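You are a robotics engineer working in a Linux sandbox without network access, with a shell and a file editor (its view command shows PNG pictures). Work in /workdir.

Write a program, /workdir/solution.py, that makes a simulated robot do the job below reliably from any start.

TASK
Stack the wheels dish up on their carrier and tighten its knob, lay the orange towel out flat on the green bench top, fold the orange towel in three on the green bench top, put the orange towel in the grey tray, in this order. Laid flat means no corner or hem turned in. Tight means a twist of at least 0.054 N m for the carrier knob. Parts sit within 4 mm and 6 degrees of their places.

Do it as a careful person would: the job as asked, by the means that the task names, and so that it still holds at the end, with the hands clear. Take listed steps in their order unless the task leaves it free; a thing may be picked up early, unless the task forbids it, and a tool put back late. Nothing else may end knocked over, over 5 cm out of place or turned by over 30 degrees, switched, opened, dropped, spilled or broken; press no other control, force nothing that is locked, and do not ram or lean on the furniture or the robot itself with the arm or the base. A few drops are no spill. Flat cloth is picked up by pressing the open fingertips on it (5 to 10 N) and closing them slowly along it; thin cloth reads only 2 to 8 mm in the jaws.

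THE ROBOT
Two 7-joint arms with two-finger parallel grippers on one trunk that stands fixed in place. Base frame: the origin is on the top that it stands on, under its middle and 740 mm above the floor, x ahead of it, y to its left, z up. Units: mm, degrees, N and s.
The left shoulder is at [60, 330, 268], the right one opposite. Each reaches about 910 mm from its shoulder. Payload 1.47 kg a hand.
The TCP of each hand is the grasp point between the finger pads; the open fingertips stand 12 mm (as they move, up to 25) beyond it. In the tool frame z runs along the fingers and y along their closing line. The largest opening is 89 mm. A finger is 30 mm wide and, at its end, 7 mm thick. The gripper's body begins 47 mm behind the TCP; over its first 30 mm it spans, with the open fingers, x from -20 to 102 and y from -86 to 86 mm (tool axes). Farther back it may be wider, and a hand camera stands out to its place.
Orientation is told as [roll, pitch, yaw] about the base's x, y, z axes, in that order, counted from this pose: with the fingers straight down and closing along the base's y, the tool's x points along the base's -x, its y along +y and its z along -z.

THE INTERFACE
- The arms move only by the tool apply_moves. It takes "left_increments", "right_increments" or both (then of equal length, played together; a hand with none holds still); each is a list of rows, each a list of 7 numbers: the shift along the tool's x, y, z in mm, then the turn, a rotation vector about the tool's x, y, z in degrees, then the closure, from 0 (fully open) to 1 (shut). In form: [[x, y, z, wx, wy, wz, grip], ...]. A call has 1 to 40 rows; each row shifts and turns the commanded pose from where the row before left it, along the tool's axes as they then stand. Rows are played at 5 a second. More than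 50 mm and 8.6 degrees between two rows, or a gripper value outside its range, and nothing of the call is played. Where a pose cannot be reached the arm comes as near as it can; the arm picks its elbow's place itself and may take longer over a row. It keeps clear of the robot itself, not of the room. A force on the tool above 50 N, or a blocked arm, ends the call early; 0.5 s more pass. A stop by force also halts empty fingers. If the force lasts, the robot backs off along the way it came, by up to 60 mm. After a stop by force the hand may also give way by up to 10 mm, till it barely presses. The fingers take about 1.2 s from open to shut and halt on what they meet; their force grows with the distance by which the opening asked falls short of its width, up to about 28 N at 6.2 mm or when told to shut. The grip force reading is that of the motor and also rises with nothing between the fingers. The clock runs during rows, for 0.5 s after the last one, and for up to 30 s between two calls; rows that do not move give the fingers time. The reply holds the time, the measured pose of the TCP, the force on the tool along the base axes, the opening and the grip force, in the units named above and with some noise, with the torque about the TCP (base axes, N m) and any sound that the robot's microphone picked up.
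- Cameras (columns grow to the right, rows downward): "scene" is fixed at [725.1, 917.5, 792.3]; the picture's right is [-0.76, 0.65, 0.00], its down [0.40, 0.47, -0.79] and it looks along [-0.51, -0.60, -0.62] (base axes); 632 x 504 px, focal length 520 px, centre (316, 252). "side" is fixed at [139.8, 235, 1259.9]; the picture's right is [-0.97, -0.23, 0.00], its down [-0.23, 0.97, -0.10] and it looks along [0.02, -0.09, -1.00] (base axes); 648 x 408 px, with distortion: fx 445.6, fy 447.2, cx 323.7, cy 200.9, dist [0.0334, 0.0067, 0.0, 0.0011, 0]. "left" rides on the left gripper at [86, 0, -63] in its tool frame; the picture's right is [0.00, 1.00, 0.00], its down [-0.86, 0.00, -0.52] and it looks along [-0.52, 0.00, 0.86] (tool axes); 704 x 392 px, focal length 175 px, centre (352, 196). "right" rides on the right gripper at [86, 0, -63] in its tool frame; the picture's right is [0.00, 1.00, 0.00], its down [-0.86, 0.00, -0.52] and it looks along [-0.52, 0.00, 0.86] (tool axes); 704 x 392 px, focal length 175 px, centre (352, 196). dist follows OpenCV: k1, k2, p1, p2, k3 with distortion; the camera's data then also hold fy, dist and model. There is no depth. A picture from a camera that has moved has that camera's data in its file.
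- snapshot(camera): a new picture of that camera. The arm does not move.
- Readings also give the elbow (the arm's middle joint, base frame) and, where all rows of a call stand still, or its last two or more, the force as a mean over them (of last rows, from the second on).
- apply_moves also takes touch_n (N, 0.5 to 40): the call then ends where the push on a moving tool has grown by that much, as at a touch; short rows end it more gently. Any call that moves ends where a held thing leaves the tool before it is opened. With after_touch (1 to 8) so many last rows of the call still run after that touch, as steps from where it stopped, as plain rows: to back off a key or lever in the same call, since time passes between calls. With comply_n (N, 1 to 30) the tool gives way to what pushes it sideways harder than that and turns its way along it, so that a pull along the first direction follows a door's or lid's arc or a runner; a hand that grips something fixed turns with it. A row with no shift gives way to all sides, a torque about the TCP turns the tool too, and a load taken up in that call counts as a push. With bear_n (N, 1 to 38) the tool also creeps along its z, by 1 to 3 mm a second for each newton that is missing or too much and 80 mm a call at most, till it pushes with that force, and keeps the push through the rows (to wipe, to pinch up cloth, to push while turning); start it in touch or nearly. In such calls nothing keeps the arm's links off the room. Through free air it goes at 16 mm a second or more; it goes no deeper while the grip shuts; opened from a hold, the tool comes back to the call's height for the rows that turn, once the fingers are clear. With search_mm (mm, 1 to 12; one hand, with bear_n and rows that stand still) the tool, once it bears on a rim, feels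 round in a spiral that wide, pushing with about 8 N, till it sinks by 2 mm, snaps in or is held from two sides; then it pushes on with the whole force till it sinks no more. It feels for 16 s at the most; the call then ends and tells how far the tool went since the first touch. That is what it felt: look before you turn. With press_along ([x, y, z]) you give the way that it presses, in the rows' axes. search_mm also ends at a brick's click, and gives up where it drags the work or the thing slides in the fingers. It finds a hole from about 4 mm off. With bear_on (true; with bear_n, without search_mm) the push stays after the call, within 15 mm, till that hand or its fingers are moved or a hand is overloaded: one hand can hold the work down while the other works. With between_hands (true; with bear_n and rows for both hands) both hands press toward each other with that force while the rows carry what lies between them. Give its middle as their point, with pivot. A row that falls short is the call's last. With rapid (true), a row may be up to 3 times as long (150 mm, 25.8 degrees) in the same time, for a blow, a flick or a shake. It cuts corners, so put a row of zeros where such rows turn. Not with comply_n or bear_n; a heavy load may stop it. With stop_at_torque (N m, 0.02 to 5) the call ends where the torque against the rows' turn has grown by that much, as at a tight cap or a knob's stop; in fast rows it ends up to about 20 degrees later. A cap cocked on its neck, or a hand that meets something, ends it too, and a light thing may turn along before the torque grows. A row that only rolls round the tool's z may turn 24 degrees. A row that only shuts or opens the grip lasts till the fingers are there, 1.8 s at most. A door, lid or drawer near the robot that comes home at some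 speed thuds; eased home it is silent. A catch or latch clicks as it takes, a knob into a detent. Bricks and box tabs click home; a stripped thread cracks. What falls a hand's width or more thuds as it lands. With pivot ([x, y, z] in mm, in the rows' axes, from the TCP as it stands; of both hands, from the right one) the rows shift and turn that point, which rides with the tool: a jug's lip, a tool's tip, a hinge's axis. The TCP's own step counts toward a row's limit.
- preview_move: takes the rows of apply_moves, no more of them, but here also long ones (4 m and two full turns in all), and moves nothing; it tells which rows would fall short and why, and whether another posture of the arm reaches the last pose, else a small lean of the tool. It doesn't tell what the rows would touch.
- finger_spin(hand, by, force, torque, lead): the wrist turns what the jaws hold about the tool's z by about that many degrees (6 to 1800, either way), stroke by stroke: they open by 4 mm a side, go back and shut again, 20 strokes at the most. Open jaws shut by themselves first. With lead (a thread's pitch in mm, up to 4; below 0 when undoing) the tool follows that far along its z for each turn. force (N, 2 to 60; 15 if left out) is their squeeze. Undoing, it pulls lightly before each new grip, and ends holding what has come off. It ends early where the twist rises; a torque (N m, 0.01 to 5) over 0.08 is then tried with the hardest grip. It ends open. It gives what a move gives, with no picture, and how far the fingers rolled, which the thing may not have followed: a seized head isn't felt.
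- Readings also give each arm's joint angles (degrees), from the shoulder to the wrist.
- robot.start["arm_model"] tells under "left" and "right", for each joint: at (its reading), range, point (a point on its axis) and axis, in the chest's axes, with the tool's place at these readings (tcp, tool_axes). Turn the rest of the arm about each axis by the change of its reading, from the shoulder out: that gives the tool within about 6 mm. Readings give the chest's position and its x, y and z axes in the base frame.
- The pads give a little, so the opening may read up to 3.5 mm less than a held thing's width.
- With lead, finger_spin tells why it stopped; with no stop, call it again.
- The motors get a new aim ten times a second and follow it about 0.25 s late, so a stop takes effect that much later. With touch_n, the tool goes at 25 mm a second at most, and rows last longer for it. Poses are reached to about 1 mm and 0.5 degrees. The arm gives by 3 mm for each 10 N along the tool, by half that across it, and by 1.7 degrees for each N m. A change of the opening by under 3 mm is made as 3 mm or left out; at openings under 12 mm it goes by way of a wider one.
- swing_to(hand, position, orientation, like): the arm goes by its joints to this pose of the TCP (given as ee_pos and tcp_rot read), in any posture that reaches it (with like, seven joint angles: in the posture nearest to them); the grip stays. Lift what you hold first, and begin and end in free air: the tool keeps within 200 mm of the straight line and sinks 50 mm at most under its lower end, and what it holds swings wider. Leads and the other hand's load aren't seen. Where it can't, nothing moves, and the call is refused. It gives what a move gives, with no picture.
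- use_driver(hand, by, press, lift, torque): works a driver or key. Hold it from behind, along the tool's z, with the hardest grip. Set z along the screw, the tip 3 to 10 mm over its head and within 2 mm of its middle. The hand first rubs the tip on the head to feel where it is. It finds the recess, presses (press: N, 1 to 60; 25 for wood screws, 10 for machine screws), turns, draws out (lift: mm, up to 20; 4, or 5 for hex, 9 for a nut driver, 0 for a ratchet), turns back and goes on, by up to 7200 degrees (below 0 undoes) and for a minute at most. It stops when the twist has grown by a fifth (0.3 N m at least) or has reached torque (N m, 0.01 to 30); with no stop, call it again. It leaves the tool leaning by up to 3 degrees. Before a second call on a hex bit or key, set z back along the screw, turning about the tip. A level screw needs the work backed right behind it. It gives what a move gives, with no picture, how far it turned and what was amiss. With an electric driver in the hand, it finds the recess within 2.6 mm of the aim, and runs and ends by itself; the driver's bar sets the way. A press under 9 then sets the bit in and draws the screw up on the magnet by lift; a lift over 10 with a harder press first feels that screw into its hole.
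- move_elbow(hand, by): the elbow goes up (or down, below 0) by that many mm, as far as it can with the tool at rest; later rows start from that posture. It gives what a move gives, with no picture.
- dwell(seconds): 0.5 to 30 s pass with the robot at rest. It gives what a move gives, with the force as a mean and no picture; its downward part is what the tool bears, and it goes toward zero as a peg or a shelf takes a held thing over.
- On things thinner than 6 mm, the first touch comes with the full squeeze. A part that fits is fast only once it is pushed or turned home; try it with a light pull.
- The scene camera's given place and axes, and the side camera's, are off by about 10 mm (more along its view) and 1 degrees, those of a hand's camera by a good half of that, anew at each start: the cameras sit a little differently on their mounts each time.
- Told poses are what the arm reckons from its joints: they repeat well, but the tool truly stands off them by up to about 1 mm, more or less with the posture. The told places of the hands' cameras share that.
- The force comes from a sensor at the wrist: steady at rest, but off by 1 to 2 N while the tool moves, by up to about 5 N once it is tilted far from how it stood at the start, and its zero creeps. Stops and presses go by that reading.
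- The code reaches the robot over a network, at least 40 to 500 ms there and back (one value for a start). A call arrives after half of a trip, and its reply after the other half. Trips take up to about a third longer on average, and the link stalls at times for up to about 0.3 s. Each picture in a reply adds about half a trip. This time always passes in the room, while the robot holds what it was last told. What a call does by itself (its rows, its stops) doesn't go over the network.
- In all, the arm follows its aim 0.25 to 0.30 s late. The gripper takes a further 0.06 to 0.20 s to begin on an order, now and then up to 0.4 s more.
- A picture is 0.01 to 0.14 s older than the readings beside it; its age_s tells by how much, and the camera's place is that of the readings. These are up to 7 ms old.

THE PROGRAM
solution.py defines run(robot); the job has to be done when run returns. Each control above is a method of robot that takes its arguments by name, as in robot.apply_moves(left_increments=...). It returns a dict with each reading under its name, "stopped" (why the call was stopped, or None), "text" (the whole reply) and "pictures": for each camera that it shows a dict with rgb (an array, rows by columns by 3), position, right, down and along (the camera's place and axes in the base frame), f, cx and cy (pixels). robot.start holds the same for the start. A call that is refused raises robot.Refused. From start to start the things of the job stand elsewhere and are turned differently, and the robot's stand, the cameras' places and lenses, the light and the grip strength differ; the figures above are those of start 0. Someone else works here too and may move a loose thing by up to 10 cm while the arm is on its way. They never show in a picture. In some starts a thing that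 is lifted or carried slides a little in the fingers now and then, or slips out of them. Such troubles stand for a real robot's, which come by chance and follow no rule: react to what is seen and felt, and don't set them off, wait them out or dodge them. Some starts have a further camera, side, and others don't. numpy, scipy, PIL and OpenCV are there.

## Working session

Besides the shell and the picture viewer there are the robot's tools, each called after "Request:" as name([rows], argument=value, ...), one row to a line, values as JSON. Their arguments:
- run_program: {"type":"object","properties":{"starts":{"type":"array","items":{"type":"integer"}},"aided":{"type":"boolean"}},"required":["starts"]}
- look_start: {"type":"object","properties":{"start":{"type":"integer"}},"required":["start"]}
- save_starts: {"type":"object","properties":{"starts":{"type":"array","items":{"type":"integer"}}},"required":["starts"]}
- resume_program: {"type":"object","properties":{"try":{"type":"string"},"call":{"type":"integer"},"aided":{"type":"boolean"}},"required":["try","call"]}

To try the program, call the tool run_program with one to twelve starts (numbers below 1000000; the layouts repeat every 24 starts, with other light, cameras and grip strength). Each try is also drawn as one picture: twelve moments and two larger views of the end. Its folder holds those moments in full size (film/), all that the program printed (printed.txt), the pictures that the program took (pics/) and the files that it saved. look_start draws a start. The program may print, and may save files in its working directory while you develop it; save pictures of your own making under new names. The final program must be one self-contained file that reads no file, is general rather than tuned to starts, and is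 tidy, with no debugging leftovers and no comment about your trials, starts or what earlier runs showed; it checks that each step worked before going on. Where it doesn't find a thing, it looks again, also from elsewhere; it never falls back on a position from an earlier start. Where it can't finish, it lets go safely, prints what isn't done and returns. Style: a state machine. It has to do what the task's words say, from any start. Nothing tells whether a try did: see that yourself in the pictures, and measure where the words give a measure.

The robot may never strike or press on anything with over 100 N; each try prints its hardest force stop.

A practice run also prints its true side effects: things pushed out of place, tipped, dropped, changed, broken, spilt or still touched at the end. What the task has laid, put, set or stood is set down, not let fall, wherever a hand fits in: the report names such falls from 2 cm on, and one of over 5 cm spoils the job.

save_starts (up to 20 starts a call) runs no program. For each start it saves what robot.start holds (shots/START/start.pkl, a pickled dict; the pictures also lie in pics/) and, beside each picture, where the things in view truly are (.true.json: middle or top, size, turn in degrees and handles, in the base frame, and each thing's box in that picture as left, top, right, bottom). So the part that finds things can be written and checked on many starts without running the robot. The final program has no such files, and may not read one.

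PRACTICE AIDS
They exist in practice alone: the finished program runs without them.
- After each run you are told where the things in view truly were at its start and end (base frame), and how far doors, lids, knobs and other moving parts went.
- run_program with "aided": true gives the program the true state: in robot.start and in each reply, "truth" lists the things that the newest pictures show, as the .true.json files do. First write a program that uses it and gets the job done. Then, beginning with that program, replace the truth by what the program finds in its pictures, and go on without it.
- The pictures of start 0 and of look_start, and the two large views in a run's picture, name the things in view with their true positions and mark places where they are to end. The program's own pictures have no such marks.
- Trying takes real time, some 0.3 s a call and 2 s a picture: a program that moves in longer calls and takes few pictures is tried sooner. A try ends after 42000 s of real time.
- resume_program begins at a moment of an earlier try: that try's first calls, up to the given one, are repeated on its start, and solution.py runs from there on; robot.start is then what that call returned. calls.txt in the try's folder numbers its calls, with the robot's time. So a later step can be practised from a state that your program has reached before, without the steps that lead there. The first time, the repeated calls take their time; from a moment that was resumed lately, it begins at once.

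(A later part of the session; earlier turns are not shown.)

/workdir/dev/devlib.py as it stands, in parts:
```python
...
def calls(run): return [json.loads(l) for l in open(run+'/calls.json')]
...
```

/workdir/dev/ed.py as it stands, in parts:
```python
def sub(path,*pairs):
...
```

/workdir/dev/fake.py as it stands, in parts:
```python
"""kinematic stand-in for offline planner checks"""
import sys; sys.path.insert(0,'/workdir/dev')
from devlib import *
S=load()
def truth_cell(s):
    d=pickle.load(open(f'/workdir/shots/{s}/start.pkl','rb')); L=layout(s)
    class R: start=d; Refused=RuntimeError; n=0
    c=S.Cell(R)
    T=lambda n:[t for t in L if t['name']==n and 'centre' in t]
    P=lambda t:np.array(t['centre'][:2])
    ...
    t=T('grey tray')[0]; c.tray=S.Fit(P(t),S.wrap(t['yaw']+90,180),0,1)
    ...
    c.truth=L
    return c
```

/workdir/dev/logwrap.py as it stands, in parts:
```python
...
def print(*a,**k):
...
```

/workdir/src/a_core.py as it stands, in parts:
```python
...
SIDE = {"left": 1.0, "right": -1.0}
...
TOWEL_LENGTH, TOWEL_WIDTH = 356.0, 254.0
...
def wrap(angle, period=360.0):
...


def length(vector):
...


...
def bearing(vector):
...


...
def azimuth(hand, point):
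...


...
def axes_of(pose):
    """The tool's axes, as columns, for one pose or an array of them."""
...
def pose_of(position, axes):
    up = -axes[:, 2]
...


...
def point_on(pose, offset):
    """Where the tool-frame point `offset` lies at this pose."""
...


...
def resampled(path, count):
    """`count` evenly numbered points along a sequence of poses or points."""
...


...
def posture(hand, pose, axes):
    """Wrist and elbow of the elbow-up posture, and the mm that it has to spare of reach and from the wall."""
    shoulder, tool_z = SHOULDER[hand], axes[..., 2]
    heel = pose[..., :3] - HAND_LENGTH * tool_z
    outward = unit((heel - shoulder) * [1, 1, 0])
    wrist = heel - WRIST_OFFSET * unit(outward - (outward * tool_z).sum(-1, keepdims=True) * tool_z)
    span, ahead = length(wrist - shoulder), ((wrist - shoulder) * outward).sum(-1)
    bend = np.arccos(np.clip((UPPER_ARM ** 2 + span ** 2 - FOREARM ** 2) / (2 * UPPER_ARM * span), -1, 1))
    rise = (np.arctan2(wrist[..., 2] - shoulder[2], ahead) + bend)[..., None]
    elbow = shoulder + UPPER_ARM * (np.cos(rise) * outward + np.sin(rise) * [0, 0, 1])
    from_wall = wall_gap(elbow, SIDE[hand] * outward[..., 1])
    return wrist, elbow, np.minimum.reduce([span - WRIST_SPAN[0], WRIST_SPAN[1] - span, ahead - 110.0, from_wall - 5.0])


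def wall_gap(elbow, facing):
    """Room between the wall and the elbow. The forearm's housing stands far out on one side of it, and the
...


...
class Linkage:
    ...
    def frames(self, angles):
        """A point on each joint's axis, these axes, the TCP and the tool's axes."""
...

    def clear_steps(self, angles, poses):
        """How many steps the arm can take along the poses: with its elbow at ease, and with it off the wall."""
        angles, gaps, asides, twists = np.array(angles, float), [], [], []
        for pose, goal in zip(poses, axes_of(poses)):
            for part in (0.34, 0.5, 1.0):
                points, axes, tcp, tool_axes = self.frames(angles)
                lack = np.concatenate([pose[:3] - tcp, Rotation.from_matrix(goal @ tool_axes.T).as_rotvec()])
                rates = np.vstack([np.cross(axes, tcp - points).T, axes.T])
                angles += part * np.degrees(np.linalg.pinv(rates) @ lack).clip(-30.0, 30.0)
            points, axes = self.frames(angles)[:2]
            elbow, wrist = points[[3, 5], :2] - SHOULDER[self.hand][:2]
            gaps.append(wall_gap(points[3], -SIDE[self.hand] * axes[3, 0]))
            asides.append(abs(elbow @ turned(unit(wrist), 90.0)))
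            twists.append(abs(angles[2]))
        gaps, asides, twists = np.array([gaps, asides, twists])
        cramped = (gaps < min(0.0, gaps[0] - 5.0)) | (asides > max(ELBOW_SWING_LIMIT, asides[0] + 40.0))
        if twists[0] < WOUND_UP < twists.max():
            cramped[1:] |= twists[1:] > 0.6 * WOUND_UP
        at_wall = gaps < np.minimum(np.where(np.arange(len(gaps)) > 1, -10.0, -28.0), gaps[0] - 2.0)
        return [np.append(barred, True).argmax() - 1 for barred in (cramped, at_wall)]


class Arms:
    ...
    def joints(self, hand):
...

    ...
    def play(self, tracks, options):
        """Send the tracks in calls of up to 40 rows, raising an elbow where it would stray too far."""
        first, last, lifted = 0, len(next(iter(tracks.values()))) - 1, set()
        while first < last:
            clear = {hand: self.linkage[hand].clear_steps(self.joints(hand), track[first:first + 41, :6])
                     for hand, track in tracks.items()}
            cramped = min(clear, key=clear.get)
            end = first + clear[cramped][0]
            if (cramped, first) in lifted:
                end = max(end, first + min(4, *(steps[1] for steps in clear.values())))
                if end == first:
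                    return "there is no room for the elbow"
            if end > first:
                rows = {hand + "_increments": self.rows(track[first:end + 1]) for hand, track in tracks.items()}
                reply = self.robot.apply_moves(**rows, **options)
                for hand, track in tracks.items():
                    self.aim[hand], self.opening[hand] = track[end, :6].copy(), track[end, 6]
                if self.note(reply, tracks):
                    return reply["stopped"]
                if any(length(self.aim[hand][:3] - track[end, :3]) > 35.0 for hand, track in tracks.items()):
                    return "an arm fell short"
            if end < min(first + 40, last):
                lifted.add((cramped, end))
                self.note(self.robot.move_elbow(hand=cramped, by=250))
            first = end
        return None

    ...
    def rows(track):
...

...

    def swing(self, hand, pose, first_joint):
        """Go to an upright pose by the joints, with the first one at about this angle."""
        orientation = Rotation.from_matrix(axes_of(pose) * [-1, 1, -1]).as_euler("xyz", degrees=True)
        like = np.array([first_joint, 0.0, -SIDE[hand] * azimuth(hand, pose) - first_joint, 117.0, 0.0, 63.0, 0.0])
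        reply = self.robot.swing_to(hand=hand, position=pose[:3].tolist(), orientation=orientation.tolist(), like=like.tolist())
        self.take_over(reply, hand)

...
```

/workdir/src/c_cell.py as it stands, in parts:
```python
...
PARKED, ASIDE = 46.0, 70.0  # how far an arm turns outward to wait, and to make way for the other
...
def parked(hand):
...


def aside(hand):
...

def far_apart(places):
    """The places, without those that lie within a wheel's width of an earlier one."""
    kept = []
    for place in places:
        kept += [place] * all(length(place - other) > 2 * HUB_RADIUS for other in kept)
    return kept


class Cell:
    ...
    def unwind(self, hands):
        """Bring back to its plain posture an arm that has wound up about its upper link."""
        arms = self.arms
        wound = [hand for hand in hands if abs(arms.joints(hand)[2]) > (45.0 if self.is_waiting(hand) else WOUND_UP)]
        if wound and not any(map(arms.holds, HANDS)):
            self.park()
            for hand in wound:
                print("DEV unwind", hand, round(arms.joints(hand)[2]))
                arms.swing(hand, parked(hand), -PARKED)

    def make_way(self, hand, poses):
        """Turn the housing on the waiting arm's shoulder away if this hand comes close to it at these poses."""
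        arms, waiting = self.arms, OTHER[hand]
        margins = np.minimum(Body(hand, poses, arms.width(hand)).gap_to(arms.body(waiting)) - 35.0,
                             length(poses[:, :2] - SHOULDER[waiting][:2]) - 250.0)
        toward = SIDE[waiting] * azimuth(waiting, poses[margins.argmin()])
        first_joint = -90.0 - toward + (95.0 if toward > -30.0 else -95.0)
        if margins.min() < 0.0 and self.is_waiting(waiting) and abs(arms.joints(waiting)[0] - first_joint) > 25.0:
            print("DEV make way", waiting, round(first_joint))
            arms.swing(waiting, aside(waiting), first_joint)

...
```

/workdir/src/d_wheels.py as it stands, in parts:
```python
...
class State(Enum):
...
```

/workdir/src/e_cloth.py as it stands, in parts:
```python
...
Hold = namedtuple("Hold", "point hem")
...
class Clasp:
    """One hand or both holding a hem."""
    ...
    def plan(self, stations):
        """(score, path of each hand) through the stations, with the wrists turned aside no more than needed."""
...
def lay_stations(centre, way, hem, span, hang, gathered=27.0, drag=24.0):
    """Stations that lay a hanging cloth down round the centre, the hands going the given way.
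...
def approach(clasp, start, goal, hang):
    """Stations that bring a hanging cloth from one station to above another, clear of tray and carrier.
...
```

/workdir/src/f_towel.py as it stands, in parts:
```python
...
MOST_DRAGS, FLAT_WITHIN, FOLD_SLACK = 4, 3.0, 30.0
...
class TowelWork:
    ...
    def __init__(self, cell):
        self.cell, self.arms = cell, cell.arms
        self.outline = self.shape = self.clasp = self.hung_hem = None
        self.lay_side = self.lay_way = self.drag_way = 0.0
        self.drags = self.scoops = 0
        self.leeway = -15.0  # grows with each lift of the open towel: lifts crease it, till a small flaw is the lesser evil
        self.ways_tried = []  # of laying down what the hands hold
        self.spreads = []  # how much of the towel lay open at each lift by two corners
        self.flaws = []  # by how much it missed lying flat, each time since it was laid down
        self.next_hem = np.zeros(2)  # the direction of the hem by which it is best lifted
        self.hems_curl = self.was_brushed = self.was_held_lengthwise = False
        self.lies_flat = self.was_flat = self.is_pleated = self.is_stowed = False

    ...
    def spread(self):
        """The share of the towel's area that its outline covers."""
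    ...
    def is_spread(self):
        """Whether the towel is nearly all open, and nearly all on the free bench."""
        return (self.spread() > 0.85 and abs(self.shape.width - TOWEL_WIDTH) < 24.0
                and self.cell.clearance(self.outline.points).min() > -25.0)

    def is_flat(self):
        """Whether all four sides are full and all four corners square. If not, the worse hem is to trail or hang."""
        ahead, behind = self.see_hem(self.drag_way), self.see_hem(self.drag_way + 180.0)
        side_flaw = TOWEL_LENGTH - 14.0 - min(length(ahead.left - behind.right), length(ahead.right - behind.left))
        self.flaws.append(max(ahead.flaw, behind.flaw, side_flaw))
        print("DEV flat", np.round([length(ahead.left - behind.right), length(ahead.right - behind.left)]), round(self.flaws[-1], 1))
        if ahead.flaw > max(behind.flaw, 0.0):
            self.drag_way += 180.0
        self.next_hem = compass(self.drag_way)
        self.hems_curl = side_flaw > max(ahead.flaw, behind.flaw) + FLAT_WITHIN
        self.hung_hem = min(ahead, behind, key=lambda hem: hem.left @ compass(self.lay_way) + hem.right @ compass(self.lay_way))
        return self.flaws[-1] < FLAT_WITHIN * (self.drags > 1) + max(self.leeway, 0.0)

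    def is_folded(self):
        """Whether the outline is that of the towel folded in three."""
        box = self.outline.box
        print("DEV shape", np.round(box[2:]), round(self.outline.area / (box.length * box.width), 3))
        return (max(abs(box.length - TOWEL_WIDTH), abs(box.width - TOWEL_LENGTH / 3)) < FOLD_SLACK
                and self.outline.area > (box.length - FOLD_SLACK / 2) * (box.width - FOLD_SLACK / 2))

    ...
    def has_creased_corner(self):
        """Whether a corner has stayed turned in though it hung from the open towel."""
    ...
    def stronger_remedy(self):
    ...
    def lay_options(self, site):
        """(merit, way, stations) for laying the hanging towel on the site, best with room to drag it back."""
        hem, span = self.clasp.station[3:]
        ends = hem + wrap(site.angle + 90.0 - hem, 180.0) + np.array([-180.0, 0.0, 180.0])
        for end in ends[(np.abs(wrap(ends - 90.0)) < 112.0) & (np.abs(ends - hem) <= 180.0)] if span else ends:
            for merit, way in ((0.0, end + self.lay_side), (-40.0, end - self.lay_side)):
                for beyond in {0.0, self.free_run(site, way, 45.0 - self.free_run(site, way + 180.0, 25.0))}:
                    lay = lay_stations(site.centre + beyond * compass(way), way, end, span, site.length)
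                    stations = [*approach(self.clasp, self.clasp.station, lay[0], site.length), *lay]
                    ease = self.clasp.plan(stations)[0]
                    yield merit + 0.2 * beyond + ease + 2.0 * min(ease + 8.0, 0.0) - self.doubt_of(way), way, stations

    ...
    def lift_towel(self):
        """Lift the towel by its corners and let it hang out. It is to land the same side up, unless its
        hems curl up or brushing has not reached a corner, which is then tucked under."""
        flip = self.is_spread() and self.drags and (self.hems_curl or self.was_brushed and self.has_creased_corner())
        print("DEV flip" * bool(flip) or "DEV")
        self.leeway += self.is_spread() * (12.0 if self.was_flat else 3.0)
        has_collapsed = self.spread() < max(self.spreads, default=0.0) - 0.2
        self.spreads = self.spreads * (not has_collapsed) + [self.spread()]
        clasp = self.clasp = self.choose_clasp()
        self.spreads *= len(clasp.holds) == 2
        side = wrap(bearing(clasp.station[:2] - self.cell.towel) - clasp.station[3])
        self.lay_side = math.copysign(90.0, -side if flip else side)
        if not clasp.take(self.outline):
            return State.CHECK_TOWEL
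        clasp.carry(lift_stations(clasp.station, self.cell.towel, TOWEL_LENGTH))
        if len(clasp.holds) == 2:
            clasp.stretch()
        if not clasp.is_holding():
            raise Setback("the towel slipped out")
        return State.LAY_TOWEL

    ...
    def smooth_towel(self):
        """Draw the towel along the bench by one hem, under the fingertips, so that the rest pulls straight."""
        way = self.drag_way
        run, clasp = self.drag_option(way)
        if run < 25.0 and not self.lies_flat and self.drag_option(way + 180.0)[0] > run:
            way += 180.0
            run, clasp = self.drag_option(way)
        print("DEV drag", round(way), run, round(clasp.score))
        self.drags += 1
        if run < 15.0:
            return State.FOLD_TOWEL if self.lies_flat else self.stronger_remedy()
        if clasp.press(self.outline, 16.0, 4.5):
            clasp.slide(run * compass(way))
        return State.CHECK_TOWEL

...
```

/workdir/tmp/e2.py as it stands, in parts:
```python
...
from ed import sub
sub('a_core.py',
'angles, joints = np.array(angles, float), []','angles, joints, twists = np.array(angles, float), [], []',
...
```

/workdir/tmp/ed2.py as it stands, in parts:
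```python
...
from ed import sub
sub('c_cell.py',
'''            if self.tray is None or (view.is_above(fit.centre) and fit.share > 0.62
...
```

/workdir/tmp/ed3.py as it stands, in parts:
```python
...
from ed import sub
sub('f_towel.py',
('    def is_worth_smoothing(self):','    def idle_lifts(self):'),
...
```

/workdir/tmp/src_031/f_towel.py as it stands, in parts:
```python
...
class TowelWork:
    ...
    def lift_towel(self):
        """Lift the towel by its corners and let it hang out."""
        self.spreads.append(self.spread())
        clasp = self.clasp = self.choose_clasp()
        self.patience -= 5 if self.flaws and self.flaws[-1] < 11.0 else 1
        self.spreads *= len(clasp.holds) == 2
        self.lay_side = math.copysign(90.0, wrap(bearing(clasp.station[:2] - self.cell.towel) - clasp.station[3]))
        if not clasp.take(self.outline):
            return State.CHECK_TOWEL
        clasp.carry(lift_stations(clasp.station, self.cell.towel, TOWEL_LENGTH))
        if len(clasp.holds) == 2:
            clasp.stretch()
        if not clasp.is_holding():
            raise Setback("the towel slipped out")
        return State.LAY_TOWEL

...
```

```bash
cd /workdir; cat dev/fakebot.py | head -90; cat dev/dryall.sh; grep -n "def truth_cell" -A22 dev/*.py | head -40
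```

```text
"""kinematic dry run of the towel states (no physics): catches coding errors and reach trouble"""
import sys,time; sys.path.insert(0,'/workdir/dev')
from fake import *
from scipy.spatial.transform import Rotation as Rot
class Fake:
    Refused=RuntimeError; state=""
    def __init__(s,c,start):
        s.c=c; s.start=start; s.n=0; s.t=0; s.L=c.arms.linkage; s.q={h:np.array(start[h+'_joint angles'],float) for h in S.HANDS}
        s.p={h:c.arms.aim[h][:3].copy() for h in S.HANDS}; s.R={h:S.axes_of(c.arms.aim[h]) for h in S.HANDS}; s.w={h:88.9 for h in S.HANDS}; s.warn=set()
        s.rng={h:np.array(start['arm_model'][h]['range']) for h in S.HANDS}
    def ik(s,h,null=0):
        for k in range(4):
            P,A,t,R=s.L[h].frames(s.q[h]); e=np.r_[s.p[h]-t,Rot.from_matrix(s.R[h]@R.T).as_rotvec()]; J=np.vstack([np.cross(A,t-P).T,A.T]); Ji=np.linalg.pinv(J)
            g=np.r_[np.cross(A[:3],P[3]-P[:3])[:,2],0,0,0,0]; d=(np.eye(7)-Ji@J)@g
            s.q[h]+=np.degrees(Ji@e).clip(-30,30)+null*np.clip(d/20,-2,2)
        if np.linalg.norm(e[:3])>5: s.warn.add(f'{h} unreachable {s.state}')
        for j in np.flatnonzero((s.q[h]<s.rng[h][:,0])|(s.q[h]>s.rng[h][:,1])): s.warn.add(f'{h} joint{j+1} {s.state}')
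    def reply(s,stop=None):
        s.n+=1; r=dict(stopped=stop,clock=round(s.t))
        for h in S.HANDS:
            r.update({h+'_ee_pos':list(s.p[h]),h+'_tcp_rot':Rot.from_matrix(s.R[h]*[-1,1,-1]).as_euler('xyz',degrees=True),h+'_gripper_width':max(s.w[h],8. if s.state in('SCOOP_TOWEL','STOW_TOWEL') else 2.),h+'_contact_force':[0,0,6. if s.p[h][2]<45 else 0],h+'_joint angles':list(s.q[h])})
        return r
    def dwell(s,seconds): return s.reply()
    def move_elbow(s,hand,by):
        for k in range(15): s.ik(hand,1)
        s.el=getattr(s,'el',0)+1; return s.reply()
    def swing_to(s,hand,position,orientation,like):
        s.q[hand]=np.array(like,float); s.p[hand]=np.array(position); s.R[hand]=Rot.from_euler('xyz',orientation,degrees=True).as_matrix()*[-1,1,-1]
        w=set(s.warn)
        for k in range(4): s.ik(hand)
        s.warn=w|{'swing '+s.state}; return s.reply()
    def apply_moves(s,**k):
        rows={h:k[h+'_increments'] for h in S.HANDS if h+'_increments' in k}; n=len(next(iter(rows.values()))); s.t+=.8; span=np.linalg.norm(s.p['left']-s.p['right']); f=3 if k.get('rapid') else 1
        for i in range(n):
            s.t+=.2
            for h,r in rows.items():
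                r=np.array(r[i]); assert np.linalg.norm(r[:3])<=50*f and np.linalg.norm(r[3:6])<=8.6*f,r
                s.p[h]+=s.R[h]@r[:3]; s.R[h]=s.R[h]@Rot.from_rotvec(r[3:6],degrees=True).as_matrix(); s.w[h]=88.9*(1-r[6]); s.ik(h)
            if k.get('touch_n')==2 and np.linalg.norm(s.p['left']-s.p['right'])>(230 if span<245 else 325): return s.reply('force')
        return s.reply()
    def snapshot(s,camera):
        if s.state=="SCOOP_TOWEL" and s.w[camera]<5: keep,s.poly=s.poly,s.poly*0.01; r=s.snap(camera); s.poly=keep; return r
        return s.snap(camera)
    def snap(s,camera):
        if camera=='scene': return
        s.n+=1; R=s.R[camera]; d=dict(position=s.p[camera]+R@[86,0,-63],right=R[:,1],down=R@[-.856,0,-.517],along=R@[-.517,0,.856],f=175,cx=352,cy=196,rgb=np.zeros((392,704,3),np.uint8))
        v=S.View(d); im=d['rgb']; im[:]=(133,160,125); t=s.c.tray
        for P,z,col in((S.oblong_corners(S.Oblong(t.centre,t.angle,330,200))[[0,2,3,1]],25,(120,120,120)),(s.poly,2,(190,80,40))):
            cv2.fillPoly(im,[(v.project(np.c_[P,np.full(len(P),z)])*16).astype(np.int32)],col,cv2.LINE_AA,4)
        return dict(pictures={camera:d})
#!/bin/bash
cd /workdir
(timeout 550 python3 dev/dry.py q 0 1 2 3 4 5 6 7 8 9 > tmp/d1.txt 2>&1 &  timeout 550 python3 dev/dry.py q 10 11 12 13 14 15 16 17 18 19 > tmp/d2.txt 2>&1; wait); cat tmp/d1.txt tmp/d2.txt | sed 's/_TOWEL//g' | cut -c1-260
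dev/fake.py:5:def truth_cell(s):
dev/fake.py-6-    d=pickle.load(open(f'/workdir/shots/{s}/start.pkl','rb')); L=layout(s)
dev/fake.py-7-    class R: start=d; Refused=RuntimeError; n=0
dev/fake.py-8-    c=S.Cell(R)
dev/fake.py-9-    T=lambda n:[t for t in L if t['name']==n and 'centre' in t]
dev/fake.py-10-    P=lambda t:np.array(t['centre'][:2])
dev/fake.py-11-    c.wheels=[P(t) for t in T('dish wheel')]; c.knob=P(T('carrier knob')[0]); c.carrier=P(T('wheel carrier')[0]); c.towel=P(T('orange towel')[0])
dev/fake.py-12-    t=T('grey tray')[0]; c.tray=S.Fit(P(t),S.wrap(t['yaw']+90,180),0,1)
dev/fake.py-13-    b=[t for t in L if t['name']=='green bench top'][0]; y=b['top'][1]
dev/fake.py-14-    B=S.Bench.__new__(S.Bench); B.corners=np.array([[535,y-645],[535,y+645],[-175,y+645],[-175,y-645.]]); B.inward=S.turned(S.unit(np.roll(B.corners,-1,0)-B.corners),90.); B.low,B.high=B.corners.min(0),B.corners.max(0); c.bench=B
dev/fake.py-15-    c.truth=L
dev/fake.py-16-    return c
```

```bash
cd /workdir; python3 - <<'E'
import sys; sys.path.insert(0,'dev')
from ed import sub
sub('a_core.py','''    """Wrist and elbow of the elbow-up posture, and the mm that it has to spare of reach and from the wall."""''','''    """Wrist and elbow of the elbow-up posture, and the mm that it has to spare of reach and from the wall."""''')
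E
cat > dev/x14.py <<'E'
import sys; sys.path.insert(0,'/workdir/dev')
from fakebot import *
from devlib import calls
import re,glob
def posef(r,h):
    p=S.pose_of(r[h+'_ee_pos'],Rot.from_euler('xyz',r[h+'_tcp_rot'],degrees=True).as_matrix()*[-1,1,-1])
    bj=S.azimuth(h,p)+S.SIDE[h]*r[h+'_joint angles'][6]; p[3]=bj+S.wrap(p[3]-bj); return p
def gaps(L,h,q,poses):
    q=np.array(q,float); out=[]
    for pose,goal in zip(poses,S.axes_of(poses)):
        for part in (.34,.5,1,1):
            P,A,t,R=L.frames(q); e=np.r_[pose[:3]-t,Rot.from_matrix(goal@R.T).as_rotvec()]; J=np.vstack([np.cross(A,t-P).T,A.T]); q+=part*np.degrees(np.linalg.pinv(J)@e).clip(-30,30)
        P,A=L.frames(q)[:2]; out.append(S.wall_gap(P[3],-S.SIDE[h]*A[3,0]))
    return np.array(out)
S.print=lambda *a:None
orig=S.wall_gap
for run in sys.argv[1:]:
    st=int(run.split('start')[1]); Ls=open('/workdir/runs/'+run+'/log.txt').read().split('\n')
    C={c['n']:c for c in calls('/workdir/runs/'+run)}
    c=truth_cell(st%24); c.wheels=[]; c.knob=None; c.stacked=4
    idx=[i for i,l in enumerate(Ls) if 'no room for the elbow' in l][:2]
    for i in idx:
        j=max(k for k in range(i) if Ls[k].startswith('DEV LAY_TOWEL')); f=lambda l:[float(x) for x in re.findall(r'-?\d+\.?\d*',l)]
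        n=int(Ls[j].split()[2]); c.carrier=np.array(f(Ls[j])[-2:]); site=f(Ls[j+1]); way=f(Ls[j+2])[0]; last=f(Ls[j+3])
        r=C[n]['r']; hs=[h for h in S.HANDS if 1.15<r[h+'_gripper_width']<8]
        poses={h:posef(r,h) for h in hs}; tips=[S.point_on(poses[h],S.TIP) for h in hs]; hem=S.bearing(tips[0][:2]-tips[-1][:2]) if len(hs)==2 else poses[hs[0]][3]
        cl=S.Clasp(c,{h:S.Hold(poses[h][:2],hem) for h in hs},poses)
        hang=254. if site[3]>254 else 356.
        lay=S.lay_stations(np.array(site[:2]),way,last[4],site[3],hang); lay[:,:2]+=np.array(last[1:3])-lay[-1,:2]
        stn=[*S.approach(cl,cl.station,lay[0],hang),*lay]; o=f'{run} #{n} {len(hs)} logged {last[0]}'
        for m in (0,25,45):
            S.wall_gap=lambda e,f_:orig(e,f_)-m
            sc,paths=cl.plan(stn); S.wall_gap=orig
            g={h:gaps(c.arms.linkage[h],h,r[h+'_joint angles'],S.resampled(paths[h],2*len(paths[h]))) for h in hs}
            o+=f' | m{m} score {sc:.0f} gap {min(v.min() for v in g.values()):.0f} lean {max(S.length(p[:,4:]).max() for p in paths.values()):.0f}'
        print(o)
E
python3 dev/x14.py 031_start202 031_start203 033_start211 034_start253 037_start283 040_start304 040_start330
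```

```text
031_start202 #326 2 logged -18.2 | m0 score -44 gap -70 lean 54 | m25 score -44 gap -50 lean 54 | m45 score -45 gap -48 lean 54
031_start203 #460 2 logged -2.1 | m0 score -2 gap -13 lean 38 | m25 score -3 gap 36 lean 38 | m45 score -2 gap -3 lean 38
033_start211 #178 2 logged -1.8 | m0 score -2 gap -58 lean 38 | m25 score -2 gap -19 lean 48 | m45 score -2 gap -14 lean 49
033_start211 #233 2 logged -14.4 | m0 score -14 gap -64 lean 54 | m25 score -15 gap -58 lean 54 | m45 score -15 gap -58 lean 54
034_start253 #230 2 logged -1.4 | m0 score -1 gap 66 lean 27 | m25 score -2 gap 70 lean 27 | m45 score -2 gap 95 lean 38
037_start283 #403 2 logged -2.1 | m0 score -2 gap -69 lean 49 | m25 score -2 gap -78 lean 49 | m45 score -2 gap -76 lean 54
040_start304 #370 2 logged -18.2 | m0 score -18 gap -102 lean 51 | m25 score -19 gap -77 lean 54 | m45 score -6 gap -37 lean 54
040_start304 #537 2 logged -18.1 | m0 score -18 gap -72 lean 51 | m25 score -19 gap -61 lean 54 | m45 score -6 gap -19 lean 54
040_start330 #200 2 logged -3.1 | m0 score -2 gap -61 lean 34 | m25 score -2 gap -60 lean 34 | m45 score -2 gap -49 lean 51
040_start330 #238 2 logged -2.8 | m0 score -3 gap -60 lean 43 | m25 score -3 gap -32 lean 51 | m45 score -4 gap -102 lean 54
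```

```bash
cd /workdir; for r in 038 040; do for d in runs/${r}_*; do f=$(grep -c "DEV side flip" $d/log.txt); s=$(grep -c "DEV side same" $d/log.txt); t=$(grep -c "^DEV flip" $d/log.txt); echo -n "L$((${d##*start}%24)):$s/$f/$t "; done; echo; done; python3 dev/tale.py 040 304 330 331 | cut -c1-1800
```

```text
L0:2/0/0 L1:2/0/0 L2:1/0/0 L3:2/0/0 L4:2/0/0 L5:1/0/0 L6:1/0/0 L7:2/0/0 L8:2/0/0 L9:4/0/0 L10:1/0/0 L11:1/0/0 
L12:1/0/0 L13:1/0/0 L14:2/0/0 L15:1/0/0 L16:11/6/7 L17:9/0/5 L18:4/0/0 L19:7/0/2 L4:29/0/4 L16:4/0/1 L18:22/4/2 L19:5/0/0 
304 @326.5 37 |#174 s221 91 (36) d10 |#203 TURN s200 85 (71) d30 89 (70) |#243 TURN {LIFT_TOWEL: an arm fell short} 89 (71) |#270 TURN miss 85 (77) d20 87 (64) d20 89 (70) |#318 TURN s229 97 (4) d5 |#343 TURN s225 97 (3) d10 |#361 s227 {LAY_TOWEL: there is no room for the elbow} REGAIN s227 FLIP 96 (10) d15 97 (6) d10 |#405 TURN s230 97 (1) d15 97 (2) FOLD#437 36 274x134 SC#446 w12.0 36 265x137 SC#460 w6.0 w4.7 36 264x137 SC#474 w4.7 36 268x135 SC#488 w6.8 w4.4 36 257x139 SC#502 w3.9 36 256x139 SC#515 w12.0 36 246x151 |#529 s227 {LAY_TOWEL: there is no room for the elbow} REGAIN s227 FLIP 59 |#560 s169 FLIP 61 |#580 one s0 43 |#594 miss 45 |#605 {LIFT_TOWEL: stopped in row 10 (left hand): the held thing left the too} REGAIN s0 32 |#623 one s0 39 |#635 miss 39 |#645 40 |#654 one s0 30 |#669 s172 FLIP 80 |#687 s224 FLIP 95 |#706 s232 FLIP 93 (24) d15 96 (18) d0 |#735 TURN {LIFT_TOWEL: stopped in row 4 (right hand): the held thing left the too} REGAIN {REGAIN_TOWEL: there is no clear way for the arm} 94 (11) FOLD#761 34 270x128 SC#772 w7.3 w6.8 STOW#783 267x135 36 {The job is done.}
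330 @345.6 44 |#191 s232 {LAY_TOWEL: there is no room for the elbow} REGAIN s232 FLIP 63 |#217 one s0 58 |#227 s108 {LAY_TOWEL: there is no room for the elbow} REGAIN s108 FLIP {LAY_TOWEL: there is no room for the elbow} REGAIN s108 {LAY_TOWEL: there is no room for the elbow} REGAIN s108 78 |#254 s181 72 |#284 s320 93 (0) |#307 s222 104 |#336 s245 96 (8) d45 98 (4) d30 99 (4) d25 99 (3) FOLD#395 miss 102 (13) d10 |#409 TURN s240 107 |#427 s218 102 (16) d15 97 (10) |#487 s215 104 |#504 s319 96 (13) |#526 s221 92 (30) d40 95 (28) BRUSH33 95 (29) |#568 TURN s228 86 (35) d0 FOLD#588 miss 92 (40) BRUSH13 95 |#603 one s0 42 |#615 s122 {LAY_TOWEL: there is no room for the elbow} REGAIN s122 FLIP 61 |#640 s180 67 |#669 s173 77 |#699 s148 72 |#719 s317 95 (-2) |#734 s223 {LAY_TOWEL: there is no room for the elbow} REGAIN s223 FLIP 105 (3) d40 98 (2) FOLD#773 35 273x123 SC#790 w10.4 35 271x125 SC#805 w13.7 32 257x121 SC#819 w5.9 w5.6 STOW#829 267x134 33 {The job is done.}
331 @305.0 41 |#147 s194 90 (23) d35 91 (22) |#195 s230 {CHECK_TOWEL: there is no clear way for the arm} 96 (3) d45 97 (0) d40 98 (-1) FOLD#277 32 264x117 SC#289 w8.1 w5.2 31 254x119 SC#307 w7.2 w6.8 STOW#319 269x134 33 33 270x134 |#336 one s0 30 |#362 s224 53 |#395 s242 96 (14) d45 98 (0) FOLD#450 33 263x119 SC#461 w5.6 32 260x119 SC#477 w6.4 w6.0 STOW#486 267x134 35 {The job is done.}
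```

```bash
cd /workdir; cp -r src tmp/src_before_flip; python3 - <<'E'
import sys; sys.path.insert(0,'dev')
from ed import sub
sub('f_towel.py',
'''        self.hems_curl = self.was_brushed = self.was_held_lengthwise = False''','''        self.was_brushed = self.was_held_lengthwise = False''',
'''        self.hems_curl = side_flaw > max(ahead.flaw, behind.flaw) + FLAT_WITHIN
''','',
'''        """Lift the towel by its corners and let it hang out. It is to land the same side up, unless its
        hems curl up or brushing has not reached a corner, which is then tucked under."""
        flip = self.is_spread() and self.drags and (self.hems_curl or self.was_brushed and self.has_creased_corner())
        print("DEV flip" * bool(flip) or "DEV")
''','''        """Lift the towel by its corners and let it hang out. It is to land the same side up."""
''',
'''        side = wrap(bearing(clasp.station[:2] - self.cell.towel) - clasp.station[3])
        self.lay_side = math.copysign(90.0, -side if flip else side)
''','''        self.lay_side = math.copysign(90.0, wrap(bearing(clasp.station[:2] - self.cell.towel) - clasp.station[3]))
''',
'''(-40.0, end - self.lay_side)''','''(-55.0, end - self.lay_side)''',
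'''        return (self.spread() > 0.85 and abs(self.shape.width - TOWEL_WIDTH) < 24.0
''','''        return (self.spread() > 0.85 and -24.0 < self.shape.width - TOWEL_WIDTH < 36.0
''',
'''                and self.outline.area > (box.length - FOLD_SLACK / 2) * (box.width - FOLD_SLACK / 2))''',
'''                and self.outline.area > (box.length - 0.6 * FOLD_SLACK) * (box.width - 0.6 * FOLD_SLACK))''',
'''            return State.FOLD_TOWEL if self.lies_flat else self.stronger_remedy()''',
'''            return State.FOLD_TOWEL if self.lies_flat or self.flaws[-1] < FLAT_WITHIN else self.stronger_remedy()''')
sub('a_core.py',
'''    def clear_steps(self, angles, poses):''','''    def off_the_wall(self, angles):
        """The angles at which the tool stands as it does at these, but with the elbow swung some way forward."""
        angles = np.array(angles, float)
        for _ in range(12):
            points, axes, tcp, _ = self.frames(angles)
            idle = np.linalg.svd(np.vstack([np.cross(axes, tcp - points).T, axes.T]))[2][-1]
            angles += math.copysign(3.0, np.cross(axes[:3], points[3] - points[:3])[:, 0] @ idle[:3]) * idle
        return angles

    def clear_steps(self, angles, poses):''',
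'''        """Send the tracks in calls of up to 40 rows, raising an elbow where it would stray too far."""
        first, last, lifted = 0, len(next(iter(tracks.values()))) - 1, set()
''','''        """Send the tracks in calls of up to 40 rows. An elbow that would stray too far is raised, or else swung forward."""
        first, last, lifted, swung = 0, len(next(iter(tracks.values()))) - 1, set(), set()
''',
'''                if end == first:
                    return "there is no room for the elbow"
''','''                if end == first and (cramped, first) in swung:
                    return "there is no room for the elbow"
                if end == first:
                    swung.add((cramped, first))
                    print("DEV swung", cramped, self.robot.n)
                    self.swing(cramped, self.aim[cramped], self.linkage[cramped].off_the_wall(self.joints(cramped)))
                    continue
''',
'''    def swing(self, hand, pose, first_joint):
        """Go to an upright pose by the joints, with the first one at about this angle."""
        orientation = Rotation.from_matrix(axes_of(pose) * [-1, 1, -1]).as_euler("xyz", degrees=True)
        like = np.array([first_joint, 0.0, -SIDE[hand] * azimuth(hand, pose) - first_joint, 117.0, 0.0, 63.0, 0.0])
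''','''    def swing(self, hand, pose, like):
        """Go to the pose by the joints, in the posture nearest to these angles."""
        orientation = Rotation.from_matrix(axes_of(pose) * [-1, 1, -1]).as_euler("xyz", degrees=True)
''')
sub('c_cell.py',
'''def far_apart(places):''','''def waiting_angles(turn, first_joint):
    """The joint angles of an arm that waits turned so far outward, with its first joint at this angle."""
    return np.array([first_joint, 0.0, -turn - first_joint, 117.0, 0.0, 63.0, 0.0])


def far_apart(places):''',
'''arms.swing(hand, parked(hand), -PARKED)''','''arms.swing(hand, parked(hand), waiting_angles(PARKED, -PARKED))''',
'''arms.swing(waiting, aside(waiting), first_joint)''','''arms.swing(waiting, aside(waiting), waiting_angles(ASIDE, first_joint))''')
E
grep -n "\.swing(" src/*; dev/build.sh dev; cat > dev/x15.py <<'E'
import sys; sys.path.insert(0,'/workdir/dev')
from fakebot import *
c=truth_cell(18)
for h,q in (('left',[25,-45,11,119,4,122,121]),('left',[-8,-42,-29,123,-10,128,51]),('right',[33,-49,14,162,13,88,-12]),('right',[31,-46,10,126,28,114,144]),('right',[17,-45,12,113,36,140,140])):
    L=c.arms.linkage[h]; q=np.array(q,float); n=L.off_the_wall(q); a,b,m=L.frames(q),L.frames(n),L.frames((q+n)/2)
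    print(h,n.round(),a[0][3].round(),b[0][3].round(),'drift',(b[2]-a[2]).round(),'mid',(m[2]-(a[2]+b[2])/2).round(),'gap',[round(float(S.wall_gap(f[0][3],-S.SIDE[h]*f[1][3,0]))) for f in (a,b)])
print(c.robot.start['arm_model']['left']['range'])
E
python3 dev/x15.py; GO='{"until":["LIFT_TOWEL","SMOOTH_TOWEL"],"seconds":200}' python3 dev/rs.py 040_start330 200
```

```text
src/a_core.py:416:                    self.swing(cramped, self.aim[cramped], self.linkage[cramped].off_the_wall(self.joints(cramped)))
src/c_cell.py:104:                arms.swing(hand, parked(hand), waiting_angles(PARKED, -PARKED))
src/c_cell.py:115:            arms.swing(waiting, aside(waiting), waiting_angles(ASIDE, first_joint))
2582 solution.py
left [ 53. -43.  -3. 119.  -1. 121. 138.] [-99. 393. 512.] [-37. 462. 517.] drift [ 1. -1. -1.] mid [-2.  2.  2.] gap [-15, 40]
left [-34. -35. -13. 124.  -8. 125.  34.] [-104.  333.  516.] [-53. 267. 536.] drift [ 0.  1. -1.] mid [-1. -2.  2.] gap [-25, 8]
right [ 56. -48.  -7. 162.   2.  86.   2.] [-104. -421.  499.] [ -37. -484.  503.] drift [-0.  0. -1.] mid [ 0. -0.  3.] gap [-24, 39]
right [ 58. -45.  -4. 128.  21. 106. 159.] [ -95. -412.  509.] [ -26. -477.  512.] drift [ 0.  1. -1.] mid [-1. -3.  2.] gap [-13, 49]
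right [ 45. -43.   0. 116.  33. 130. 156.] [-107. -369.  512.] [ -56. -444.  517.] drift [ 0.  1. -0.] mid [-0. -3.  1.] gap [-20, 23]
[[-175.0, 175.0], [-116.0, 118.0], [-175.0, 175.0], [-3.0, 181.0], [-175.0, 175.0], [-95.0, 178.0], [-175.0, 175.0]]
2596 solution.py
LAY_TOWEL
```

Request:
resume_program(try="040_start330", call=200, aided=true)

```text
start 330: the program ran to its end; ended at 418 s after 18 calls; force stops 0; side effects: none; picture: runs/041_start330/film.png
truly, at the start (base frame, mm): wheel carrier middle [250.0, 306.0, 64.0], turned 151.0 degrees; dish wheel middle [448.0, 382.0, 13.0], turned 97.0 degrees; dish wheel middle [445.0, 555.0, 13.0], turned 169.0 degrees; dish wheel middle [417.0, 466.0, 13.0], turned -106.0 degrees; dish wheel middle [151.0, 604.0, 13.0], turned -32.0 degrees; carrier knob middle [154.0, 419.0, 9.0], turned -125.0 degrees; orange towel middle [358.0, 129.0, 13.0], its own corners [[251.0, 24.0, 1.0], [254.0, 136.0, 1.0], [518.0, 213.0, 1.0], [425.0, 101.0, 26.0]], 42% lying open; green bench top top [180.0, 180.0, 0.0], turned 90.0 degrees; grey tray top [264.0, -128.0, 4.0], turned 94.0 degrees; grey tray middle [264.0, -128.0, 13.0], turned 94.0 degrees
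truly, at the end (base frame, mm): wheel carrier middle [254.0, 305.0, 64.0], turned 141.0 degrees; dish wheel middle [255.0, 305.0, 53.0], turned 86.0 degrees; dish wheel middle [255.0, 305.0, 79.0], turned 159.0 degrees; dish wheel middle [254.0, 305.0, 27.0], turned 164.0 degrees; dish wheel middle [254.0, 305.0, 105.0], turned -42.0 degrees; carrier knob middle [254.0, 305.0, 126.0], turned 86.0 degrees; orange towel middle [395.0, 83.0, 3.0], its own corners [[270.0, -81.0, 5.0], [199.0, 145.0, 10.0], [514.0, 259.0, 1.0], [560.0, 19.0, -50.0]], 90% lying open; green bench top top [180.0, 180.0, 0.0], turned 90.0 degrees; grey tray top [264.0, -128.0, 4.0], turned 94.0 degrees; grey tray middle [264.0, -128.0, 13.0], turned 94.0 degrees
```

```bash
cd /workdir; grep -v "^CALL" runs/041_start330/log.txt | cut -c1-150 | head -20; python3 dev/show.py 041_start330 0 30 lrj | cut -c1-300
```

```text
DEV LAY_TOWEL 201 380.4 4 [252.65149123 306.35544427]
DEV site [340. 125.   5. 232.]
DEV side same 5
DEV carry -3.1 [490. 138.   4.  95. 232.]
DEV swung left 211
DEV CHECK_TOWEL 216 413.4 4 [252.65149123 306.35544427]
DEV outline [391.  73.  19. 363. 267.  89.] True
DEV end LIFT_TOWEL 218
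0 t=379 start  |l [444.7 224.4 390.6] [0 0 -126] w2.9 J[-18 -17 28 105 8 90 62] E[31 295 562] |r [306.4 33.4 389.7] [-0 -0 14] w3.2 J[-4 -12 53 97 9 90 -146] E[35 -286 561] stopped in row 16 (left hand): the force on the tool changed by as muc 
```

View /workdir/runs/041_start330/film.png

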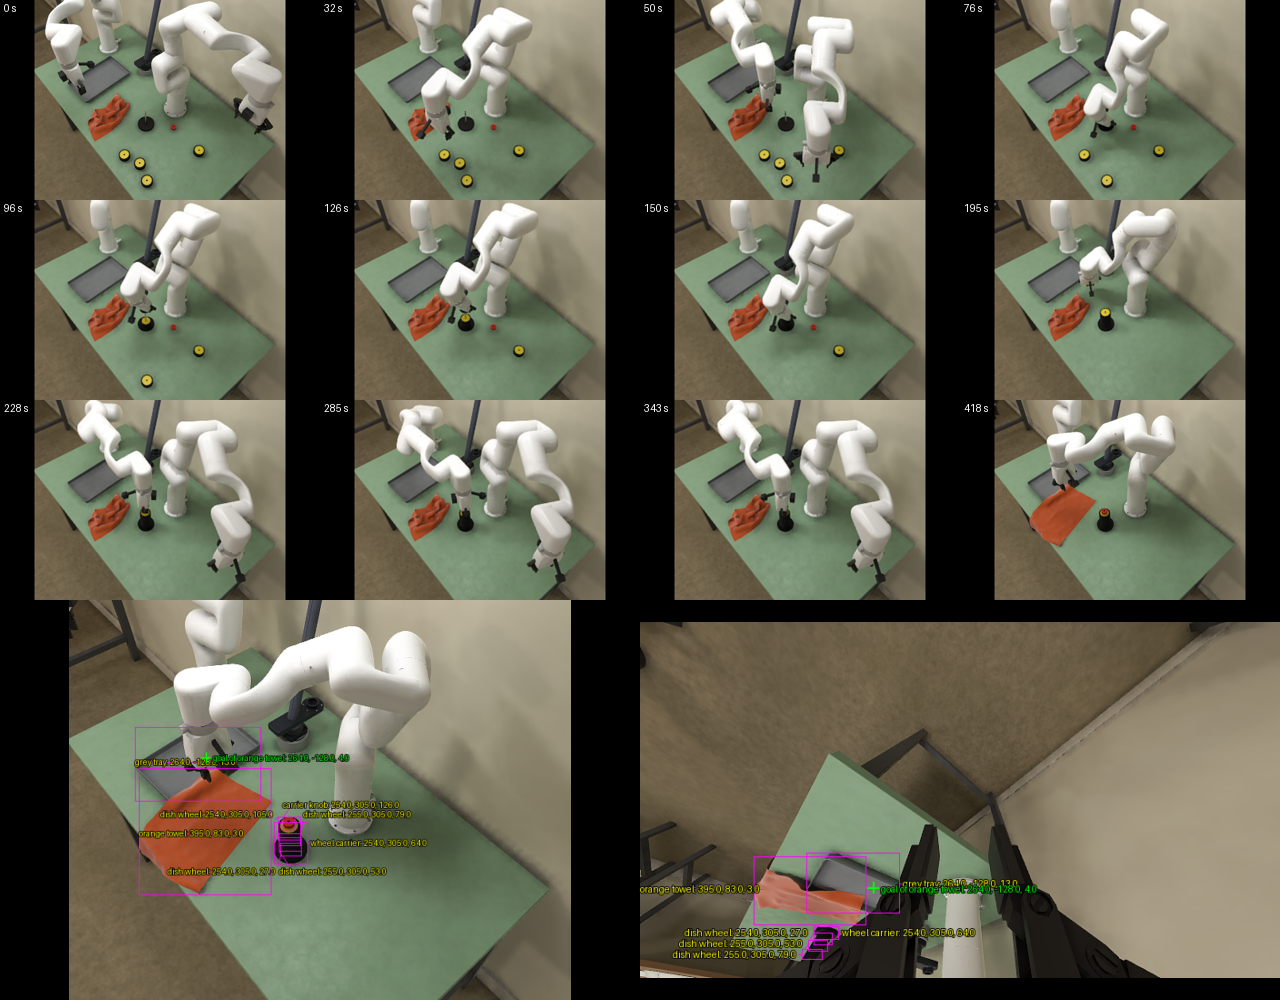

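```bash
cd /workdir; python3 dev/show.py 041_start330 207 218 lrj | cut -c1-330; python3 dev/show.py 041_start330 211 216 lr | cut -c1-230
```

```text
207 t=394 move_e hand=left by=250 |l [211.0 222.3 481.9] [-2 12 -99] w2.9 J[27 -40 10 106 -5 120 114] E[-74 390 527] |r [176.8 -1.4 483.1] [0 -0 41] w3.2 J[11 -26 39 91 17 109 -168] E[-34 -315 550]  left hand out of reach, approached as far as the arm can: row 1
208 t=395 apply_ left=3 right=3 |l [170.7 221.4 434.7] [-13 11 -95] w2.9 J[26 -42 10 115 3 124 119] E[-86 390 520] |r [153.9 -6.1 436.1] [0 -0 46] w3.2 J[28 -29 30 105 14 100 -168] E[-43 -355 546]  
209 t=396 move_e hand=left by=250 |l [171.1 221.4 435.1] [-13 11 -95] w2.9 J[26 -42 10 115 3 124 119] E[-86 390 520] |r [153.7 -6.0 436.2] [0 -0 46] w3.2 J[28 -29 30 105 14 100 -168] E[-43 -355 546]  left hand out of reach, approached as far as the arm can: row 1
210 t=397 apply_ left=1 right=1 |l [156.7 219.8 418.8] [-12 12 -93] w2.9 J[25 -45 11 119 4 122 122] E[-100 394 510] |r [144.8 -7.3 420.4] [0 -0 48] w3.2 J[31 -30 29 109 15 98 -169] E[-47 -365 544]  
211 t=398 move_e hand=left by=250 |l [156.5 220.1 419.3] [-12 12 -93] w2.9 J[25 -45 11 119 4 122 122] E[-100 394 510] |r [144.7 -7.1 420.7] [0 -0 48] w3.2 J[31 -30 29 109 15 98 -169] E[-47 -365 544]  left hand out of reach, approached as far as the arm can: row 1
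212 t=400 swing_ hand=left position=[157.07380017496217, 219.16957631592976, 419.70229359769615] orientation=[-12.54227512154385, 11.52499259369917, -93.0735524175444] like=[52.89450145387343, -43.80846558321333, -2.7116348226627665, 119.18401910088302, -0.23316077904514043, 121.75403681673772, 139.2480333331287] |l [157.2 219.3
213 t=401 apply_ left=3 right=3 |l [116.0 215.9 386.3] [-20 13 -89] w2.9 J[45 -47 2 127 8 122 142] E[-68 456 506] |r [121.1 -9.6 387.8] [0 -0 37] w3.2 J[35 -34 30 116 16 94 -156] E[-60 -381 535]  
214 t=402 move_e hand=right by=250 |l [115.9 215.9 386.3] [-20 13 -89] w2.9 J[45 -47 2 127 8 122 142] E[-68 456 506] |r [121.2 -9.6 388.0] [0 0 37] w3.2 J[69 -28 7 117 4 91 -141] E[20 -415 551]  right hand out of reach, approached as far as the arm can: row 1
215 t=409 apply_ left=31 right=31 |l [479.9 250.9 29.2] [-0 -0 -85] w2.9 J[36 15 -25 138 13 30 96] E[172 275 538] |r [498.4 27.3 29.9] [0 0 5] w3.2 J[45 34 -7 105 6 41 -150] E[209 -188 483]  
216 t=413 apply_ left=5 right=5 |l [480.1 253.0 98.1] [-0 -0 -85] w33.7 J[38 4 -28 136 4 40 102] E[129 307 557] |r [500.9 23.4 98.5] [-0 0 5] w34.0 J[45 27 -7 104 4 50 -149] E[190 -209 507]  
217 t=417 apply_ right=14 left=14 rapid=True |l [339.9 124.7 244.7] [0 0 -89] w33.7 J[49 -25 -11 138 -5 67 132] E[16 396 555] |r [358.8 -639.5 239.5] [-0 0 134] w34.0 J[13 -14 -55 123 -12 66 10] E[29 -381 560]  
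218 snap camera=left  
211 t=398 move_e hand=left by=250 |l [156.5 220.1 419.3] [-12 12 -93] w2.9 F[-0.4 -1.5 0.1] Tz-0.03 g6 |r [144.7 -7.1 420.7] [0 -0 48] w3.2 F[-0.5 1.2 0.3] Tz-0.01 g10  left hand out of reach, approached as far as the arm can: row
212 t=400 swing_ hand=left position=[157.07380017496217, 219.16957631592976, 419.70229359769615] orientation=[-12.54227512154385, 11.52499259369917, -93.0735524175444] like=[52.89450145387343, -43.80846558321333, -2.71163482266276
213 t=401 apply_ left=3 right=3 |l [116.0 215.9 386.3] [-20 13 -89] w2.9 F[0.2 -2.5 0.0] Tz-0.04 g6 |r [121.1 -9.6 387.8] [0 -0 37] w3.2 F[-0.6 2.1 0.1] Tz0.04 g10  
214 t=402 move_e hand=right by=250 |l [115.9 215.9 386.3] [-20 13 -89] w2.9 F[0.0 -2.8 -0.3] Tz-0.06 g6 |r [121.2 -9.6 388.0] [0 0 37] w3.2 F[-0.7 2.3 0.1] Tz0.04 g9  right hand out of reach, approached as far as the arm can: row 
215 t=409 apply_ left=31 right=31 |l [479.9 250.9 29.2] [-0 -0 -85] w2.9 F[0.7 -4.4 1.0] Tz0.02 g6 |r [498.4 27.3 29.9] [0 0 5] w3.2 F[-1.6 4.6 0.5] Tz0.15 g22  
216 t=413 apply_ left=5 right=5 |l [480.1 253.0 98.1] [-0 -0 -85] w33.7 F[-0.1 -0.3 0.2] Tz0.0 g0 |r [500.9 23.4 98.5] [-0 0 5] w34.0 F[-0.4 0.3 0.5] Tz-0.01 g0  
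```

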